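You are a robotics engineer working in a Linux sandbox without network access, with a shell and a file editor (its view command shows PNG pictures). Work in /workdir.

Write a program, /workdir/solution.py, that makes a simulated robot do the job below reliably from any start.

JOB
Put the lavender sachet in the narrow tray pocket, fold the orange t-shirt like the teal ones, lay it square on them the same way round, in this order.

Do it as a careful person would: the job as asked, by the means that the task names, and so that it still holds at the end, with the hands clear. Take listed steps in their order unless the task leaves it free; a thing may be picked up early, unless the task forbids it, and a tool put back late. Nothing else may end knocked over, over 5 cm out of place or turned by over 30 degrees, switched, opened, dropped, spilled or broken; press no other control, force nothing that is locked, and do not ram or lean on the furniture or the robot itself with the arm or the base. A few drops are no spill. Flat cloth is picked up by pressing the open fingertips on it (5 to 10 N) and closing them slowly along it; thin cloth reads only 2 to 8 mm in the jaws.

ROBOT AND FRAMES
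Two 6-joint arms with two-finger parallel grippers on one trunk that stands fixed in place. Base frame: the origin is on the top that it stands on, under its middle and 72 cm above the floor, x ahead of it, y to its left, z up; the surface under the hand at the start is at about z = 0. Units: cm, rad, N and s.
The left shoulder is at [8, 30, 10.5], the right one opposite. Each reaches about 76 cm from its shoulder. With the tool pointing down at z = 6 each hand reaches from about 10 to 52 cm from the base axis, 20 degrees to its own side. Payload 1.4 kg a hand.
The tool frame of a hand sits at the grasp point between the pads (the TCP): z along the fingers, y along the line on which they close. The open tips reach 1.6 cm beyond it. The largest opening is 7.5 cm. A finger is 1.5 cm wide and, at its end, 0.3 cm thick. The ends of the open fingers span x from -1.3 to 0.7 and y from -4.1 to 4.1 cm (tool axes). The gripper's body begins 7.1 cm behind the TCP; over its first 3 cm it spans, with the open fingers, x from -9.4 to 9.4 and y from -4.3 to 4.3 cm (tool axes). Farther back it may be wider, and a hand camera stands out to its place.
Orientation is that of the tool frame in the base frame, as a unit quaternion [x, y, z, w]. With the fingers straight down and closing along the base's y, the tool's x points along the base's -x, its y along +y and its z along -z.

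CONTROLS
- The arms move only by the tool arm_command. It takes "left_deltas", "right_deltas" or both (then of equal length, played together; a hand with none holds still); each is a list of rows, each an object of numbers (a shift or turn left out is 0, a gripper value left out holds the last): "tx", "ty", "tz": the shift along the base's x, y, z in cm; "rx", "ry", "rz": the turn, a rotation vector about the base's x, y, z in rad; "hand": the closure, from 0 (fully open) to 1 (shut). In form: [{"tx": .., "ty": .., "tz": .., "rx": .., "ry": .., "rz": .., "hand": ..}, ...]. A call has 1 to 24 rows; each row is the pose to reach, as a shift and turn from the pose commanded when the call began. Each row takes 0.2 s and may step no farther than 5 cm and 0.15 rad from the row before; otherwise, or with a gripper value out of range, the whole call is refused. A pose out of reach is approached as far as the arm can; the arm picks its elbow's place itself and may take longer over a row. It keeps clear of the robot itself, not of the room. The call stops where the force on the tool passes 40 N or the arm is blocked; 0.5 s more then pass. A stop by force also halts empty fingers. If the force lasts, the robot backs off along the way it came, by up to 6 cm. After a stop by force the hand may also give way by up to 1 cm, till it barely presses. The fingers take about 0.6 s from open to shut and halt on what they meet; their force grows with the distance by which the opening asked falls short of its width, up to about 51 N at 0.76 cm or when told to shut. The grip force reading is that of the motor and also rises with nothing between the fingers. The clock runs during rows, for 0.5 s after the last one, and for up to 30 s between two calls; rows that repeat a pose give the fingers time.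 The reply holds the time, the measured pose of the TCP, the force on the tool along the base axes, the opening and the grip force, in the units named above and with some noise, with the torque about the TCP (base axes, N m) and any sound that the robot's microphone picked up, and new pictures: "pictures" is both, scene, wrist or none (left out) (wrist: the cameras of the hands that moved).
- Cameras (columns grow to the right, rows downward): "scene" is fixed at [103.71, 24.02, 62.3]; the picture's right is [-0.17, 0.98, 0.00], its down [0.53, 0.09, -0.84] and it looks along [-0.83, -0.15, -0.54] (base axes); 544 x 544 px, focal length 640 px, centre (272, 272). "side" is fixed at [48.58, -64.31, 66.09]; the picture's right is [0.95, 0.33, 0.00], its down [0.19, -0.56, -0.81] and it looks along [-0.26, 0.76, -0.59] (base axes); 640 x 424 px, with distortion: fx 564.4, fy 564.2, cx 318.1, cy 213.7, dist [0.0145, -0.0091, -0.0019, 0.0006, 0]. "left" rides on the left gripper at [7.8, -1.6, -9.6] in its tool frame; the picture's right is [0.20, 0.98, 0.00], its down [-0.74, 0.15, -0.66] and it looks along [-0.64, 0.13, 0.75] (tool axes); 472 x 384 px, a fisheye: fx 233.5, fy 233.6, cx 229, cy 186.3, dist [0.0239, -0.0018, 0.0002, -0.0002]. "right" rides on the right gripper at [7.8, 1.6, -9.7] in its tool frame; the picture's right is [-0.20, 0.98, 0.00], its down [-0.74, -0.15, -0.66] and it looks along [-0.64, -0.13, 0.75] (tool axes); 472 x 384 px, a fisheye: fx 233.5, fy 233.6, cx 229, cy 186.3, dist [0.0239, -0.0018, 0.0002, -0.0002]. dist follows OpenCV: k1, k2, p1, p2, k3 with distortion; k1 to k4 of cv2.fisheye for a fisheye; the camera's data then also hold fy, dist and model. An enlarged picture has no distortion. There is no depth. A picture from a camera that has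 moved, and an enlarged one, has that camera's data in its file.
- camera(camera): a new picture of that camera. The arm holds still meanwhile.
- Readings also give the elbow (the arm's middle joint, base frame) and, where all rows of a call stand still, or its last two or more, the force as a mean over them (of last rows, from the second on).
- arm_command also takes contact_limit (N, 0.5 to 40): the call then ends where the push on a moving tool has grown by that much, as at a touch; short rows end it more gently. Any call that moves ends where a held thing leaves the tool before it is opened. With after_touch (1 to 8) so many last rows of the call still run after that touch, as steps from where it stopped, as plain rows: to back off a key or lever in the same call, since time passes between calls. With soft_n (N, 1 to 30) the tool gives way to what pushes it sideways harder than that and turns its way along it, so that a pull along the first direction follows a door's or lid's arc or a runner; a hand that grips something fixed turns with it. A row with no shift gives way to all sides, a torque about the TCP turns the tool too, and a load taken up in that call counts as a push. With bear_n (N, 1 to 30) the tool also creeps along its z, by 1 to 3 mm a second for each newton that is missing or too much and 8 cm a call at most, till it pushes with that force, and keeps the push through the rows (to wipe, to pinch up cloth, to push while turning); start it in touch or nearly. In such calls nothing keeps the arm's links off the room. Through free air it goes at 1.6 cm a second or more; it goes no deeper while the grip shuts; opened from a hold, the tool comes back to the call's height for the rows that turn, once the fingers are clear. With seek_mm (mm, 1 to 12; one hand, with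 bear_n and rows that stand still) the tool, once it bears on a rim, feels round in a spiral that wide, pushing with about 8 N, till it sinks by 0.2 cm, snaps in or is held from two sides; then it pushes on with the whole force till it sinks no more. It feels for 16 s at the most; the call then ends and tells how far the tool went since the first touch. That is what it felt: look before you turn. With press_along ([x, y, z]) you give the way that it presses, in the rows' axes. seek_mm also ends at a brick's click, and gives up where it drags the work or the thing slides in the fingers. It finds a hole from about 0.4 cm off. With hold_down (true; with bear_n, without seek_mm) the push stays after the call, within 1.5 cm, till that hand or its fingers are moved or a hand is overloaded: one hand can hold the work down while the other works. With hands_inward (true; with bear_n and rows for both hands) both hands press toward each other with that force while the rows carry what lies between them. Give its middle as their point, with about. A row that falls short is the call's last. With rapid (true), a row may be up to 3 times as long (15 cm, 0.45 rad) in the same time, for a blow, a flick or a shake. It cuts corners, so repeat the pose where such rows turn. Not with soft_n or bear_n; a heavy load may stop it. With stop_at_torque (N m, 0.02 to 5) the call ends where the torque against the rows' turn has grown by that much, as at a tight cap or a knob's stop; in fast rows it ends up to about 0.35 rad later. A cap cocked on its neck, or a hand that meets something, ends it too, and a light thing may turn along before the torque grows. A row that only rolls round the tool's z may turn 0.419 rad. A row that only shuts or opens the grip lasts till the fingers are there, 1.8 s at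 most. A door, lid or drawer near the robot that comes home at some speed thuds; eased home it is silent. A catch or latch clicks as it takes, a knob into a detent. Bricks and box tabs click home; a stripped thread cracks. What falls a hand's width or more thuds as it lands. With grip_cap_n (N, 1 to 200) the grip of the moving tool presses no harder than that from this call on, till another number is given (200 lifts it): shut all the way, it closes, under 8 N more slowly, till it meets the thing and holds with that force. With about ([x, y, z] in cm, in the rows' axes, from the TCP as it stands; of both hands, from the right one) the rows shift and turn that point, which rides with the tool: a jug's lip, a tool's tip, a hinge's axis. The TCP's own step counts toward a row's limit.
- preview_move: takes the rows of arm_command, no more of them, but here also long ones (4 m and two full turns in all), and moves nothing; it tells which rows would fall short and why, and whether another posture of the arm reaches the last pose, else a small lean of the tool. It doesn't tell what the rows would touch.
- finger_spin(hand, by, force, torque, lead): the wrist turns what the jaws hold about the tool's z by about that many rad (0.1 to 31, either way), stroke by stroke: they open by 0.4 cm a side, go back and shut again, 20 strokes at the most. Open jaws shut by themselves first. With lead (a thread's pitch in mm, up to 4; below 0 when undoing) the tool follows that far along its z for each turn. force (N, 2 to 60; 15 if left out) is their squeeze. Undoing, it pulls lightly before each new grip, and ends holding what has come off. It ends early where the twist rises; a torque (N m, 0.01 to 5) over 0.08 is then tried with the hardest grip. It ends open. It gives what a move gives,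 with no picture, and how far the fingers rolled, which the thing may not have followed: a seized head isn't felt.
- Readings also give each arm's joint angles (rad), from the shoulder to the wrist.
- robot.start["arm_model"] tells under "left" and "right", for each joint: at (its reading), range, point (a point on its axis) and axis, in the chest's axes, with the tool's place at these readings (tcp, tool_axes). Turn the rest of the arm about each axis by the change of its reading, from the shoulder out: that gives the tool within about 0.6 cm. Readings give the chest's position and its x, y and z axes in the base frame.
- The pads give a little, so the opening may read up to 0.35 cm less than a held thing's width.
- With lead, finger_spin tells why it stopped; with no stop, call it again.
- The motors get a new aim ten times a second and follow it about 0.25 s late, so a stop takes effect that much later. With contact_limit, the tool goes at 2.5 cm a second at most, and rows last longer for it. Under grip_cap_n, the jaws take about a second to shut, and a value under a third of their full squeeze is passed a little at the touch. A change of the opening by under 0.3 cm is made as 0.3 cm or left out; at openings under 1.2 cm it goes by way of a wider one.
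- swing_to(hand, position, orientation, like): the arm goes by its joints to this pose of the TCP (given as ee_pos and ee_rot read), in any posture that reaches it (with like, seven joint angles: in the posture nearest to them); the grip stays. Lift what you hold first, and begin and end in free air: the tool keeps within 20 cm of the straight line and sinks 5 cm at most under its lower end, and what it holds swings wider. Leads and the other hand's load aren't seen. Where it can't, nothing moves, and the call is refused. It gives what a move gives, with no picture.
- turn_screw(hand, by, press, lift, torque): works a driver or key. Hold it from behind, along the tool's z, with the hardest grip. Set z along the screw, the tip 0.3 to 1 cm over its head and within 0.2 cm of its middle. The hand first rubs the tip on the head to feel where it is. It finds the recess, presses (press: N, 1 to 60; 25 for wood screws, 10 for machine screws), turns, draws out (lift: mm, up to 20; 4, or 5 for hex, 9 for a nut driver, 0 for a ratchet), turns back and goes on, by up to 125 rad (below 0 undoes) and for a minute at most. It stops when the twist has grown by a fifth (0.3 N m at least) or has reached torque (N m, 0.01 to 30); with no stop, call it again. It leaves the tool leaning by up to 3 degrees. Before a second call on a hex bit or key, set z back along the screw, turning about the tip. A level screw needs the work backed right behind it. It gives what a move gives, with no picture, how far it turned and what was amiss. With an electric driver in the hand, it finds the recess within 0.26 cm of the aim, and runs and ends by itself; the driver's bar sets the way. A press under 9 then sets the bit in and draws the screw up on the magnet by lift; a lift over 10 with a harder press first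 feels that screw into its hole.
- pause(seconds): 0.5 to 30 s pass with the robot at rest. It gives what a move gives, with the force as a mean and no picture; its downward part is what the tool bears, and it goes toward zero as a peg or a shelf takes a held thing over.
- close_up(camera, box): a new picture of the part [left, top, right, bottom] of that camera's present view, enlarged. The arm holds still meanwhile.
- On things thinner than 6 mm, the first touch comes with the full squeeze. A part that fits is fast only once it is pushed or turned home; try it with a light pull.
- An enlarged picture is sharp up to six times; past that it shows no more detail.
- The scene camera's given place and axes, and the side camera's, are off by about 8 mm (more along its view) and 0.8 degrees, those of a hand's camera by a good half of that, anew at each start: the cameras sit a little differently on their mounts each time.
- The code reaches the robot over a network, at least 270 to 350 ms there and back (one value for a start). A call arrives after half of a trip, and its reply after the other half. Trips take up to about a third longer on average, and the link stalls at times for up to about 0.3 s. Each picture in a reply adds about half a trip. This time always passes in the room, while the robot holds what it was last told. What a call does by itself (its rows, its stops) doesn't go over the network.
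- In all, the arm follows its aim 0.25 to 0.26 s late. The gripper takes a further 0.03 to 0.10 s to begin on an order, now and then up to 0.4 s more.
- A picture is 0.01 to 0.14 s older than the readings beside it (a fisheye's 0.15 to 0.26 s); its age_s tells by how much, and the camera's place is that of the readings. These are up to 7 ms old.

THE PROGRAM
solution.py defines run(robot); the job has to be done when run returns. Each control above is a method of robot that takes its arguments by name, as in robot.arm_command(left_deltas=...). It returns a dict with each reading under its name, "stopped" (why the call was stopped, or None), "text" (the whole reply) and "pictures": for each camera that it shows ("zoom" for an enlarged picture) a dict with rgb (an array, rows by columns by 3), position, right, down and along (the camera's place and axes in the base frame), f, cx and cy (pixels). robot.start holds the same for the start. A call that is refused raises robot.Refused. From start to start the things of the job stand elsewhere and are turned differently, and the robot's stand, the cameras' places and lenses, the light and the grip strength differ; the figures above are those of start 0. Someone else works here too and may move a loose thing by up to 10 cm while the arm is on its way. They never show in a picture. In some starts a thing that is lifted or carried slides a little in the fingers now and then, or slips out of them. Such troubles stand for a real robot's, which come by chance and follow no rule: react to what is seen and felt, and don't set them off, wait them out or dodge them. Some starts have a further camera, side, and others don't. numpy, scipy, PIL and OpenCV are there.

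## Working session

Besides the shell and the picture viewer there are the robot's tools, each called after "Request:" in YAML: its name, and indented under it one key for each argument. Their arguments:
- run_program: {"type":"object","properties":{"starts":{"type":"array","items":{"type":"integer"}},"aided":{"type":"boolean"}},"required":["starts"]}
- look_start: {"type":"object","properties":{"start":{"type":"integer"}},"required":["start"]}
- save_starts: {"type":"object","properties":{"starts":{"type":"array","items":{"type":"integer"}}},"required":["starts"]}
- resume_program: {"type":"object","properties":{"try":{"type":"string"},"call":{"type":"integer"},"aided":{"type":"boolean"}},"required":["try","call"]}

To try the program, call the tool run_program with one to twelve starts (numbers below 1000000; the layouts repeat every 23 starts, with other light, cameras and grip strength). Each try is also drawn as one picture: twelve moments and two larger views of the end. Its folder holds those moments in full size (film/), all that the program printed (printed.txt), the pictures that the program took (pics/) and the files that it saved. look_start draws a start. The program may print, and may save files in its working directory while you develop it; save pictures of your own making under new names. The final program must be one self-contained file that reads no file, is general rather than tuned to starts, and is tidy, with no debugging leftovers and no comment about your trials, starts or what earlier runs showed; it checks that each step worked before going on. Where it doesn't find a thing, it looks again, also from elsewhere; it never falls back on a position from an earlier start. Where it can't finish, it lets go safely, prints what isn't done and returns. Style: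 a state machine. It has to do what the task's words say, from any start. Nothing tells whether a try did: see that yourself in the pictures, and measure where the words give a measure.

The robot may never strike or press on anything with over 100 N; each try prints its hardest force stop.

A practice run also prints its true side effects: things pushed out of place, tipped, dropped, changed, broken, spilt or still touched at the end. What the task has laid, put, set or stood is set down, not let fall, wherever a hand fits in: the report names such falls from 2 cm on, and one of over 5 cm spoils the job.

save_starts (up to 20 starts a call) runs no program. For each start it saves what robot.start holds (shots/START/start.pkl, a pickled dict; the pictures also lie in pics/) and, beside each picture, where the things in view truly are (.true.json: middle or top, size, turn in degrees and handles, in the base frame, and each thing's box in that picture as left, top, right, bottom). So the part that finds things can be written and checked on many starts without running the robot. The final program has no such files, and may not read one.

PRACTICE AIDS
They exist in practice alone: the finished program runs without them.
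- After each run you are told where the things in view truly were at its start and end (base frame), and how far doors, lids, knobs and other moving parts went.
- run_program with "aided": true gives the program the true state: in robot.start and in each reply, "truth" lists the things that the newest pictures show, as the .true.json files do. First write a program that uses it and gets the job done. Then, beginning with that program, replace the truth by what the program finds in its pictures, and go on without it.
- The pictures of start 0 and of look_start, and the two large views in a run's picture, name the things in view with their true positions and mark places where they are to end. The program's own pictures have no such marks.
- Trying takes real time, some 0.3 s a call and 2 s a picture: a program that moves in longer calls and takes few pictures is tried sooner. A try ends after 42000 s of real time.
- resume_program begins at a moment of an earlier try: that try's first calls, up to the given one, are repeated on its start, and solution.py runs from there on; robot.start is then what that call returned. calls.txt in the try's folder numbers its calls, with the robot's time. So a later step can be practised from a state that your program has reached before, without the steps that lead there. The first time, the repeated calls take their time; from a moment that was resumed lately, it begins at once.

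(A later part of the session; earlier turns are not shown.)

```bash
cd /workdir && ls && ls runs | tail -5 && wc -l src/*.py
```

```text
build.sh
dev
fin.py
hf.py
mont.py
pics
pk.py
pk2.py
runs
sh.py
sheet.py
sheet2.py
shots
solution.py
src
src_014
src_015
src_016
src_017
src_018
src_021
src_024
src_025
start0
t_top.py
026_start206
026_start207
026_start208
026_start209
026_start210
  267 src/a_kin.py
  104 src/b_arms.py
  319 src/c_see.py
  618 src/d_job.py
 1308 total
```

```bash
cd /workdir && cat src/d_job.py
```

```text
# ---------------------------------------------------------------- handling cloth

PILE, TRAY, POCKET_FLOOR = (22.9, 18.9, 4.8), (33.6, 24.0, 2.4), 0.6
SHIRT_LENGTH, COLLAR = 42.8, 5.3
HOVER, THINNEST_HOLD, FIRM_HOLD, ALL_LAYERS = 4.8, 0.08, 0.13, 0.45
AHEAD = np.array([1.0, 0.0])


class Grip:
    """A corner or edge of the shirt and the way to take it: the inner finger lands `bite` from it, along `inward`.

    While the jaws shut, the hand's dip grows by `rock`, which keeps the outer finger down at the cloth's edge.
    """

    def __init__(self, point, outward, inward, corner=False, offset=0.0, bite=3.3, opening=4.0, doubt=4.0, rock=0.0, **attitude):
        self.point, self.outward, self.inward = point, unit(outward), unit(inward)
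        self.corner, self.offset, self.bite, self.opening, self.doubt, self.rock = corner, offset, bite, opening, doubt, rock
        self.attitudes = attitudes(self.inward, **attitude)

    def inside(self, depth):
        return self.point + self.offset + depth * self.inward

    def middle(self):
        return self.inside(self.bite - self.opening / 2)

    def find(self, outline, reach):
        if self.corner:
            return outline.corner(self.outward, self.point, reach)
        return outline.edge(self.point, self.outward, reach)


class Handling:
    """Looking at the shirt, taking hold of it and letting it go."""

    def __init__(self, robot):
        self.arms = Arms(robot)
        self.eyes = Eyes(self.arms)
        self.lane, self.table = 0.0, None

    def outline(self, *views):
        outline = Outline()
        for view in views:
            outline.add(view, self.table)
        return outline

    def parked(self, hand):
        p = [26, self.lane + SIDE[hand] * 26, 19]
        return To(p, tool(0.3 * azimuth(hand, p)))

    def park(self):
        """Takes the hands out of the fixed camera's view of the work."""
        step = {hand: self.parked(hand) for hand in HANDS}
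        if any(norm(step[hand].p - self.arms.aim[hand][0]) > 0.1 for hand in HANDS):
            self.arms.move(step)

    def tour(self, z):
        """Views of the table from the hands, one place after another."""
        for hand, y in (('left', 40), ('left', 22), ('left', 4), ('right', -14), ('right', -32)):
            for x in (46, 32):
                self.arms.move({other: self.parked(other) for other in HANDS} | {hand: To([x, y, 15], tool(azimuth(hand, [x, y])), WIDE_OPEN)},
                               look=True)
                yield self.eyes.hand(hand, z)

    def search(self, name, find, z):
        """Looks with the hands for a thing that the fixed camera doesn't show."""
        found = next(filter(None, map(find, self.tour(z))), None)
        if found is None:
            raise Trouble(f'the {name} is not in sight')
        return found

    def scene_outline(self, z):
        """The outline in the fixed camera's picture, sharpened by an enlarged one."""
        outline = self.outline(self.eyes.scene(z))
        if outline.cloth.any():
            outline.add(self.eyes.scene(z, grown(outline.cloth, 6 * SCALE)), self.table)
        return outline

    def hand_view(self, hand, near, z):
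        """The newest view from a hand; where glare hides the colours around `near`, an enlarged one of that part."""
        view, around = self.eyes.hand(hand, z), norm(GRID - near) < 9
        return view if view.glare(around) < 0.25 else self.eyes.hand(hand, z, around & view.seen)

    def overview(self, z=0.3):
        self.park()
        outline = self.scene_outline(z)
        if area(outline.cloth) < 100:
            outline = self.outline(*self.tour(z))
        if area(outline.cloth) < 100:
            raise Trouble('the shirt is not in sight')
        return outline

    def abreast(self, x, span, z, R=None, rows=1):
        """A step that holds the hands side by side over the lane."""
        places = {hand: [x, self.lane + SIDE[hand] * span / 2, z] for hand in HANDS}
        return {hand: To(p, R[hand] if R else tool(azimuth(hand, p)), rows=rows) for hand, p in places.items()}

    def shifted(self, hands, level, up, jaws=None, rows=1):
        """A step that shifts hands from where they are now; `level` gives each hand's shift along the table."""
        return {hand: To(off_base(hand, self.arms.aim[hand][0] + at(level(hand), up)), None, jaws, rows) for hand in hands}

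    def look_closely(self, hand, grip, z=0.2, farther=0.0):
        """Moves a grip to where the hand's camera sees it, if that is within its doubt or `farther` beyond."""
        reach, outline = grip.doubt + farther, self.outline(self.hand_view(hand, grip.point, z))
        found = grip.find(outline, reach + 1)
        if found is not None and norm(found - grip.point) < reach:
            if grip.corner and reach <= 4:
                self.eyes.calibrate(at(grip.point, z), at(found, z))
            grip.point = found
        return outline

    def pinch_attitudes(self, grips):
        return self.arms.choose({hand: ([at(grip.middle(), z) for z in (-0.5, HOVER)], *grip.attitudes) for hand, grip in grips.items()})

    def first_workable(self, choices):
        """The first of several sets of grips that the hands can take."""
        for grips in choices[:-1]:
            try:
                self.pinch_attitudes(grips)
                return grips
            except Trouble:
                continue
        return choices[-1]

    def approach(self, step):
        """Comes down to a step from above, and takes pictures there."""
        self.arms.move({hand: to._replace(p=off_base(hand, to.p + 3 * UP)) for hand, to in step.items()}, step, look=True)

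    def pinch(self, grips, press=0.7):
        """Takes the grips, a dict by hand, pressing the open fingertips on the cloth and closing them along it.

        The hands' cameras correct the grips, and a hand that closes on nothing looks and tries again.
        """
        arms, R = self.arms, self.pinch_attitudes(grips)
        for hand, grip in grips.items():
            grip.inward = unit(R[hand][:2, 1] * np.sign(R[hand][:2, 1] @ grip.inward))
        empty = grips

        def step(z, opening=1.0, rows=1):
            return {hand: To(at(grip.middle(), z), lean(R[hand], grip.inward, -opening * grip.rock * (1 - attempt / 3)), opening * grip.opening, rows)
                    for hand, grip in empty.items()}

        for attempt in range(3):
            if attempt:
                arms.move(step(0.8, rows=4), step(HOVER), look=True)
            else:
                self.approach(step(HOVER))
            for hand, grip in empty.items():
                self.look_closely(hand, grip, farther=3.0 * attempt)
            self.shut(step(2.2, rows=2), step(-press, rows=3), step(-press - 0.1), step(-press - 0.4 - 0.3 * attempt, 0, 5), step(-0.9, 0, 2))
            empty = {hand: grip for hand, grip in grips.items() if arms.width(hand) < FIRM_HOLD}
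            if not empty:
                return
        raise Trouble('the fingers close on nothing')

    def shut(self, *steps):
        """Plays steps that end with shut jaws; cloth that escapes a finger on the way doesn't end them."""
        try:
            self.arms.move(*steps)
        except Slipped:
            self.arms.move(steps[-1], steps[-1])

    def gather(self, grips):
        """Takes a stack of layers by its sides: the inner fingers hold it down and the outer ones push its edges up to them.

        Returns the outlines that the hands saw just before.
        """
        arms, R = self.arms, self.pinch_attitudes(grips)

        def step(closure, z, rows=1):
            poses = {}
            for hand, grip in grips.items():
                opening, leant = (1 - closure) * grip.opening, lean(R[hand], grip.inward, closure * grip.rock)
                to_inner = leant[:, 1] * np.sign(leant[:2, 1] @ grip.inward) * opening / 2
                middle = grip.inside(grip.bite - 0.8 * closure) - to_inner[:2]
                poses[hand] = To(at(middle, z + abs(to_inner[2])), leant, opening, rows)
            return poses

        self.approach(step(0, HOVER))
        outlines = [self.look_closely(hand, grip, 0.8) for hand, grip in grips.items()]
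        self.shut(step(0, 2.5, 2), step(0, -0.4, 3), step(0, -0.5), step(0.5, -0.5, 4), step(1, -0.3, 4), step(1, -0.2, 2))
        if min(map(arms.width, grips)) < ALL_LAYERS:
            raise Trouble('the fingers missed some layers of the folded shirt')
        return outlines

    def swing_over(self, landings, count=6, stride=3.0):
        """Carries the hands in arcs to their landings, a dict of hand -> (position, orientation, height of the arc)."""
        steps = [{} for _ in range(count)]
        for hand, (p, R, height) in landings.items():
            start, R_start = at(self.arms.aim[hand][0], 0.2), self.arms.aim[hand][1]
            for step, f in zip(steps, np.arange(1, count + 1) / count):
                level = start + (p - start) * (1 - math.cos(f * math.pi)) / 2
                z = start[2] + f * (p[2] - start[2]) + height * math.sin(f * math.pi)
                step[hand] = To(at(level, z), turn(f * turn_between(R_start, R)) @ R_start)
        self.carry(*steps, stride=stride)

    def carry(self, *steps, **options):
        """Moves with cloth in the hands, and checks that it stayed there."""
        holding = [hand for hand in HANDS if self.arms.jaws[hand] == 0]
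        self.arms.move(*steps, **options)
        if any(self.arms.width(hand) < THINNEST_HOLD for hand in holding):
            raise Slipped('the cloth has left the fingers')

    def let_go(self, wipes):
        """Opens the hands and draws each along its wipe, which rolls out the pinched tuft, then lifts them."""
        def step(share, up, rows):
            return self.shifted(wipes, lambda hand: share * wipes[hand], up, 2.8, rows)

        self.arms.move(step(0.4, 0.1, 3), step(1.0, 0.3, 2), step(1.25, 7.0, 2))


# ---------------------------------------------------------------- the job

Part = namedtuple('Part', 'stations held unfolded widest crease ahead bite z')


class Job(Handling):
    """The state machine. Each state looks, checks what came before, acts, and returns the next state."""

    MOST_VISITS, MOST_TROUBLES, MOST_SPREADS = 12, 4, 4
    PARTS = (Part((4, 7), 7, 15.0, 12.0, 8.1, 0.0, 2.5, 1.3), Part((27, 30, 33), 30, 18.7, 12.0, 8.3, 1.1, 2.8, 1.7))

    def __init__(self, robot):
        super().__init__(robot)
        self.pile = self.shirt = None
        self.table_edge = 0.0
        self.visits, self.troubles, self.folds = Counter(), Counter(), Counter()
        self.to_do = ['put the sachet in the pocket', 'fold the t-shirt', 'lay it on the pile']

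    def run(self):
        state = self.survey
        while state and self.visits[state] < self.MOST_VISITS and self.troubles[state] < self.MOST_TROUBLES:
            self.visits[state] += 1
            try:
                state = state()
            except Trouble as trouble:
                print(f'{state.__name__}: {trouble}')
                self.troubles[state] += 1
                state = self.recover(state)
        self.release_all()
        print('Not done: ' + '; '.join(self.to_do) if self.to_do else 'Done.')

    def done(self, task):
        self.to_do = [other for other in self.to_do if task not in other]

    def recover(self, state):
        """Lets go, and goes back to the state that looks at how things lie now."""
        self.release_all()
        self.eyes.forget()
        return {self.spread_by_sleeves: self.take_first_sleeve, self.spread_by_hem: self.check_flat, self.check_flat: self.spread_by_hem,
                self.fold_in_half: self.check_fold, self.stack: self.check_fold}.get(state, state)

    def release_all(self):
        """Sets down what the hands hold and takes them out of the way."""
        arms = self.arms
        holding = [hand for hand in HANDS if arms.jaws[hand] < 2.5]
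        try:
            if holding:
                too_near_tray = max(arms.aim[hand][0][1] for hand in holding) - self.lane - 12
                if too_near_tray > 0 and self.table is not None:
                    arms.move(self.shifted(holding, lambda hand: [0, -too_near_tray], 0))
                arms.move({hand: To(at(arms.aim[hand][0], 2 + arms.space.height(arms.aim[hand][0][:2]))) for hand in holding})
                self.let_go({hand: np.zeros(2) for hand in holding})
            self.park()
        except Trouble as trouble:
            print(f'letting go: {trouble}')

    # ---- the pile and the sachet

    def survey(self):
        self.find_pile()
        self.find_pocket()
        self.lane = float(np.clip(self.pile.point(-8)[1] - 34, -17, 3))
        return self.stow_sachet

    def find_pile(self):
        """Finds the pile and the way it is turned with the fixed camera, then its exact place with the left hand's camera."""
        self.park()
        seen = self.eyes.scene(3.8).pile()
        self.set_pile(Frame(seen.point(-1.5), seen.along) if seen else self.search('teal pile', View.pile, 3.8))
        for _ in range(2):
            self.arms.move({'left': To(at(self.pile.point(-5), 9), tool(angle(self.pile.along)), WIDE_OPEN)}, look=True)
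            close, tips = self.eyes.hand('left', 3.8).pile(), self.arms.pose('left')[0][:2]
            if close is None:
                raise Trouble("the teal pile doesn't show from close by")
            before, under_tips = self.pile, Frame(tips, self.pile.along)
            self.set_pile(Frame(under_tips.point(0.6 - close.s(tips), -0.3 - close.t(tips)), before.along))
            if norm(before.origin - self.pile.origin) < 2.5:
                break
        if seen:
            self.eyes.calibrate(at(seen.point(-1.5), 3.8), at(self.pile.origin, 3.8))

    def set_pile(self, pile):
        """Takes the frame at the pile's far edge; the tray and its pocket lie around it."""
        self.pile = pile
        middle, tray = (Frame(pile.point(ahead - PILE[0] / 2), pile.along) for ahead in (0.0, 3.2))
        self.pocket = Frame(pile.point(4.95), pile.along)
        self.arms.space.blocks, self.arms.space.wall = [(tray, TRAY), (middle, PILE)], tray.origin[1] + 26
        self.over_pile = middle.covers(GRID, PILE, 5.0)
        self.beside_tray = (GRID[..., 0] > 9) & (tray.t(GRID) < -13) & (tray.t(GRID) > -80)

    def find_pocket(self):
        """Looks down into the pocket, with the hand turned as it will be with the sachet."""
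        place = self.pocket.origin
        self.arms.move({'left': To(at(place, 9), tool(self.sachet_yaw(place, self.pocket.across)), WIDE_OPEN)},
                       {'left': To(at(place, 6), rows=2)}, look=True)
        self.pocket = self.eyes.hand('left', TRAY[2]).pocket(self.pocket) or self.pocket

    def find_sachet(self):
        self.park()
        return self.eyes.scene(1.3).sachet() or self.search('sachet', View.sachet, 1.3)

    @staticmethod
    def sachet_yaw(xy, along):
        """The yaw at which the left hand closes across a sachet lying at xy."""
< truncated lines 317-379 >
...t sticks out of the heap toward the tray, which draws the other one out."""
        outline, outward = self.overview(), heading(1.9)
        corner = outline.corner(outward, outline.middle(), 25)
        if corner is None:
            raise Trouble('no sleeve shows')
        inward = unit(self.overview(4.0).middle() - corner) - outward
        self.pinch({'left': Grip(corner, heading(2.05), inward, corner=True, bite=3.5, doubt=6.0, turned=[-1])})
        y = np.clip(corner[1] + 21, self.lane + 14, self.lane + 22)
        self.carry(self.shifted(['left'], lambda hand: np.zeros(2), 5.4, rows=2), {'left': To([32, y - 5, 16.5], tool(-0.6))},
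                   {'left': To([33, y, 28.5], tool(-0.5))})
        return self.spread_by_sleeves

    def spread_by_sleeves(self):
        """Hangs the shirt between its sleeves and lays it down, the hem toward the robot."""
        around = self.arms.aim['left'][0][:2] - [3, 24]
        corner = self.scene_outline(0.3).corner(heading(-1.9), around, 11)
        if corner is None:
            raise Trouble("the second sleeve doesn't show")
        self.pinch({'right': Grip(corner, heading(-2.2), heading(0.8), corner=True, bite=3.4, turned=[1])})
        far = min(55, self.table_edge - 3.5)
        self.carry(self.shifted(['right'], lambda hand: np.zeros(2), 5.4, rows=2),
                   self.abreast(28, 34, 30.5), self.abreast(24, 41, 38.5, rows=4))
        self.carry(self.abreast(30, 41, 27.5), self.abreast(far - 12, 41, 12.5), self.abreast(far, 41, 2.0))
        self.let_go({hand: np.zeros(2) for hand in HANDS})
        return self.spread_by_hem

    @staticmethod
    def near_corners(outline):
        """The two corners of the shirt that are nearest the robot, and the frame between them."""
        frame = Frame(outline.middle(), AHEAD)
        for _ in range(2):
            corners = {hand: outline.corner(unit(SIDE[hand] * frame.across - 1.2 * frame.along), frame.origin, 40) for hand in HANDS}
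            if any(corner is None for corner in corners.values()) or norm(corners['left'] - corners['right']) < 9:
                raise Trouble("the hem's corners don't show")
            frame = Frame((corners['left'] + corners['right']) / 2, left_of(corners['right'] - corners['left']))
        return corners, frame

    def collar_points(self, outline, frame):
        """The two points of the collar, which reach farthest along the frame. A hand looks if they may be out of sight."""
        def far_end():
            return Frame(frame.point(frame.s(GRID[largest(outline.cloth)]).max() - 1), frame.along)

        if not outline.seen[far_end().covers(GRID, (3.5, 15))].all():
            hand = 'left' if self.lane > 0 else 'right'
            self.arms.move({hand: To(at(far_end().origin, 7), tool(angle(frame.along)), WIDE_OPEN)}, look=True)
            outline.add(self.hand_view(hand, far_end().origin, 0.3), self.table)
        points = {hand: outline.corner(frame.along, far_end().point(0, SIDE[hand] * COLLAR), 4.5) for hand in HANDS}
        if any(point is None for point in points.values()):
            raise Trouble("the collar doesn't show")
        return points

    def measure(self, outline):
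        """Sets the spread shirt's frame, from the middle of its hem toward its collar, and tells whether it lies flat."""
        _, hem = self.near_corners(outline)
        sides = [[outline.edge(hem.point(s, SIDE[hand] * 15), SIDE[hand] * hem.across, 6) for hand in HANDS] for s in range(6, 21, 3)]
        sides = np.array([pair for pair in sides if all(edge is not None for edge in pair)])
        if len(sides) < 2:
            raise Trouble("the shirt's sides don't show")
        waist, width = sides.mean((0, 1)), np.median(norm(sides[:, 0] - sides[:, 1]))
        collar = self.collar_points(outline, Frame(waist, hem.along))
        neck, spread = (collar['left'] + collar['right']) / 2, collar['left'] - collar['right']
        axis = Frame(waist, neck - waist)
        middle = axis.point(axis.s(hem.origin))
        edge = outline.edge(middle, -axis.along, half=6)
        self.shirt = Frame(middle if edge is None else edge, axis.along)
        return width > 27.5 and self.shirt.s(neck) > 39.0 and abs(spread @ axis.along) < 2.6

    def spread_by_hem(self):
        """Hangs the shirt by the corners of its hem and draws it over the table's edge onto the table, the collar last."""
        corners, hem = self.near_corners(self.overview())
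        grips = self.first_workable([
            {hand: Grip(corners[hand], SIDE[hand] * hem.across - hem.along, 0.5 * hem.along - SIDE[hand] * hem.across,
                        corner=True, offset=up * hem.along, turned=[SIDE[hand]]) for hand in HANDS} for up in (0.7, 2.0, 3.3, 4.6)])
        self.pinch(grips)
        up, span = norm(grips['left'].offset) - 0.7, 26.5
        beside_base = self.lane - span / 2 - BASE['right'][1]
        near = max(np.clip(self.table_edge - SHIRT_LENGTH - 1.7, 13.5, 17.0), BASE['right'][0] + math.sqrt(max(12 ** 2 - beside_base ** 2, 0))) + up
        ends = self.abreast(near, span, 1.4)
        R = self.arms.choose({hand: ([np.array(ends[hand].p)], *attitudes(0.2 * AHEAD - [0, SIDE[hand]], turned=[SIDE[hand]], firm=0.3))
                              for hand in HANDS})

        def beyond_edge(by, z, rows=1):
            reach = min(farthest_x(hand, self.lane + SIDE[hand] * span / 2, z - up) for hand in HANDS)
            return self.abreast(min(self.table_edge + by, reach), span, z - up, rows=rows)

        self.carry(self.shifted(HANDS, lambda hand: 2 * hem.along, 6.4, rows=2), beyond_edge(-18, 28.5), beyond_edge(-1, 46),
                   beyond_edge(3.5, 44, 2), beyond_edge(4.5, 41.5, 2))
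        self.carry(beyond_edge(0, 38.5, 2), self.abreast(near + 19, span, 17.3),
                   self.abreast(near + 6, span, 5.0, R), self.abreast(near, span, 1.4, R, rows=3))
        self.let_go({hand: np.zeros(2) for hand in HANDS})
        return self.check_flat

    def check_flat(self):
        flat = self.measure(self.overview())
        return self.fold_sides if flat or self.visits[self.spread_by_hem] >= self.MOST_SPREADS else self.spread_by_hem

    # ---- folding

    def half_width(self, outline, hand, stations):
        """How far the shirt reaches out on a hand's side, at most, at these distances from the hem."""
        outward = SIDE[hand] * self.shirt.across
        edges = [outline.edge(self.shirt.point(s) + 15 * outward, outward, reach=11) for s in stations]
        return max((SIDE[hand] * self.shirt.t(edge) for edge in edges if edge is not None), default=None)

    def fold_sides(self):
        """Folds in the next part of a side that still reaches out too far."""
        outline = self.overview(0.8)
        for hand in HANDS:
            for part in self.PARTS:
                reach = self.half_width(outline, hand, part.stations)
                if (reach or part.unfolded * (not self.folds[hand, part])) > part.widest and self.folds[hand, part] < 2:
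                    self.folds[hand, part] += 1
                    self.fold_part(hand, part, reach or part.unfolded)
                    return self.fold_sides
        return self.fold_in_half

    def fold_part(self, hand, part, reach):
        shirt, outward = self.shirt, SIDE[hand] * self.shirt.across
        grip = Grip(shirt.point(part.held) + reach * outward, outward, -outward, bite=part.bite, opening=part.bite + 0.8)
        self.pinch({hand: grip})
        held = grip.inside(grip.bite)
        landing = held - 2 * max((held - shirt.origin) @ outward - part.crease, 1.5) * outward + part.ahead * shirt.along
        height = max(3.2, 0.36 * norm(landing - grip.middle()))
        self.swing_over({hand: (at(landing, part.z), lean(self.arms.aim[hand][1], outward, 0.45), height)})
        self.let_go({hand: -2.5 * outward})

    OVERHANG, INNER, RELEASE, LEAN, ARC, PITCH, STEEP = 5.9, 3.6, 2.0, 0.1, 12.5, 0.35, 1

    def hem_middle(self, outline):
        """The middle of the hem, now that the sides are folded in."""
        shirt = self.shirt
        sides = [outline.edge(shirt.point(4.5, SIDE[hand] * 8), SIDE[hand] * shirt.across, half=2.5) for hand in HANDS]
        middle = shirt.origin if any(side is None for side in sides) else shirt.point(0, shirt.t(np.mean(sides, 0)))
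        edge = outline.edge(middle, -shirt.along, half=5)
        return middle if edge is None else edge

    def shoulders(self, outline, collar):
        """For each hand the place on the shoulder's edge that lies just within the side's crease."""
        shirt, points = self.shirt, {}
        for hand, point in collar.items():
            outward = SIDE[hand] * shirt.across
            side = outline.edge(point + 3.2 * outward - 3.5 * shirt.along, outward, 4.5, 1.0)
            beside = 1.5 if side is None else np.clip((side - point) @ outward - 0.8, 0.0, 3.0)
            points[hand] = point + beside * outward - (0.6 + 0.55 * beside) * shirt.along
        return points

    def fold_in_half(self):
        """Takes both shoulders with the flaps on them and lays the collar just beyond the hem."""
        hem, outline = self.hem_middle(self.overview(1.0)), self.overview(0.5)
        collar = self.collar_points(outline, self.shirt)
        neck = (collar['left'] + collar['right']) / 2
        shirt = self.shirt = Frame(hem, neck - hem)
        shoulders, outward = self.shoulders(outline, collar), {hand: SIDE[hand] * shirt.across for hand in HANDS}
        grips = self.first_workable([
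            {hand: Grip(shoulders[hand], shirt.along, -shirt.along - 0.55 * outward[hand], offset=-deeper * shirt.along, opening=4.6, doubt=2.5,
                        rock=0.8 * dip, dip=dip, tilt=0.4, turned=[SIDE[hand]]) for hand in HANDS}
            for dip, deeper in ((0.3, 0), (0.15, 0), (0.15, 1), (0.05, 1), (0.05, 2), (0.05, 3))])
        self.pinch(grips, press=1.3)
        below_collar = {hand: shirt.s(neck) - shirt.s(shoulders[hand]) + shirt.s(grip.point) - shirt.s(grip.inside(grip.bite)) for hand, grip in grips.items()}
        landings = {hand: at(shirt.point(below_collar[hand] - self.OVERHANG, shirt.t(grip.middle()) + 0.25 * SIDE[hand]), 3.0) for hand, grip in grips.items()}
        wipes = {hand: unit(0.55 * outward[hand] - shirt.along) for hand in HANDS}
        R = self.arms.choose({hand: ([p, p + 4 * UP + at(2 * shirt.along, 0)], *attitudes(wipes[hand], 0.4, -0.2, True, [SIDE[hand]]))
                              for hand, p in landings.items()})
        self.swing_over({hand: (landings[hand], R[hand], self.ARC) for hand in HANDS}, count=8, stride=3.5)

        def step(along_wipe, up):
            return self.shifted(HANDS, lambda hand: along_wipe * wipes[hand], up, 3.4, 3)

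        self.arms.move(step(0.8, 0.1), step(2.6, 0.6), step(3.0, 7.5))
        return self.check_fold

    @staticmethod
    def extents(frame, points):
        """The near, far, right and left bounds of points in a frame."""
        return (*np.percentile(frame.s(points), [0.5, 99]), *np.percentile(frame.t(points), [0.7, 99.3]))

    def check_fold(self):
        """Turns the shirt's frame square to the fold."""
        shirt, cloth = self.shirt, largest(self.overview(1.3).cloth)
        self.packet = GRID[cloth]
        near, far, right, left = self.extents(shirt, self.packet)
        if far - near > 36:
            return self.fold_in_half
        fold = straight_edge(cloth, Frame(shirt.point(far - 0.5, (left + right) / 2), shirt.along))
        if fold is None or not 17 < far - near < 28:
            raise Trouble('the shirt is not folded in half')
        self.shirt = Frame(shirt.origin, fold.along)
        self.done('fold')
        return self.stack

    # ---- onto the pile

    def fold_on_pile(self, near):
        """Frame on the shirt's fold as the fixed camera shows it against the pile, or None."""
        return straight_edge(np.sqrt(self.eyes.scene(PILE[2] + 1.0).rgb[..., 0]), Frame(near, self.pile.along))

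    def stack(self):
        """Lifts the folded shirt by the sides of its open end, lays it on the pile, the fold first, and draws it square."""
        self.find_pile()
        arms, shirt = self.arms, self.shirt
        near, far = self.extents(shirt, self.packet)[:2]
        held = np.clip(near + 8.0, 3.5, 4.5) + 1.5 * self.troubles[self.stack]
        sides = self.extents(shirt, self.packet[abs(shirt.s(self.packet) - held) < 1.5])[:1:-1]
        bite = np.clip((sides[0] - sides[1]) / 2 - self.INNER, 4.0, 6.1)
        grips = {hand: Grip(shirt.point(held, t), SIDE[hand] * shirt.across, -SIDE[hand] * shirt.across, bite=bite, opening=bite + 1.4,
                            doubt=2.0, rock=0.25, dip=0.2, loose=True, turned=[SIDE[hand]], firm=2.0) for hand, t in zip(HANDS, sides)}
        close_views = [shirt.s(GRID[largest(outline.cloth)]) for outline in self.gather(grips) if area(outline.cloth) > 100]
        near = np.mean([near] + [np.clip(np.percentile(s, 0.3), near - 2, near + 2) for s in close_views])
        start = Frame((grips['left'].point + grips['right'].point) / 2, shirt.along)
        end = Frame(self.pile.point(held + 0.7 - (near + far + PILE[0]) / 2, 0.15), heading(angle(self.pile.along) - 0.02 - 0.0022 * self.pile.origin[1]))
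        half_span = norm(grips['left'].point - grips['right'].point) / 2 - bite + 1.1
        hang, top = far - held, PILE[2]
        R_start = {hand: lean(arms.aim[hand][1], grip.inward, self.LEAN) for hand, grip in grips.items()}

        def step(frame, s, z, rows=1, pitch=0.0):
            turned = turn(at(pitch * frame.across, 0)) @ turn([0, 0, angle(frame.along) - angle(start.along)])
            places = {hand: frame.point(s, SIDE[hand] * half_span) for hand in HANDS}
            return {hand: To(at(xy, z + droop(hand, xy)), turned @ R_start[hand], rows=rows) for hand, xy in places.items()}

        self.carry(step(start, 0.7, 4, 3), step(start, 0.3 * hang, 0.65 * hang), stride=3.0)
        self.carry(step(start, hang - 5, top + hang + 1.2), step(end, hang - 4.5, top + hang + 1.2), step(end, hang - 4.5, top + hang - 0.3, 3),
                   step(end, hang - 5.5, top + 0.7 * hang), *((step(end, 3.5, top + 7, 1, self.PITCH), step(end, 0.9, top + 4.8, 2, self.PITCH)) if self.STEEP else
                   (step(end, 5, top + 6.3, 1, self.PITCH), step(end, 2.4, top + 4, 2, self.PITCH))), step(end, 0, top + self.RELEASE, 5, 0.35), stride=2.8)

        def withdrawn(out, up, rows):
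            return {hand: To(arms.aim[hand][0] + at(SIDE[hand] * out * end.across, up), None, 3.0, rows) for hand in HANDS}

        arms.move(withdrawn(1.5, 0.6, 4), withdrawn(bite + 0.5, 2.2, 4), withdrawn(bite + 1.5, 8, 2))
        return self.check_stack

    def check_stack(self):
        self.park()
        fold = self.fold_on_pile(self.pile.point(-0.5))
        if fold and abs(self.pile.s(fold.origin) - 1.2) < 2.5 and abs(fold.along @ self.pile.across) < 0.17:
            self.done('pile')
        return None


def run(robot):
    Job(robot).run()
```

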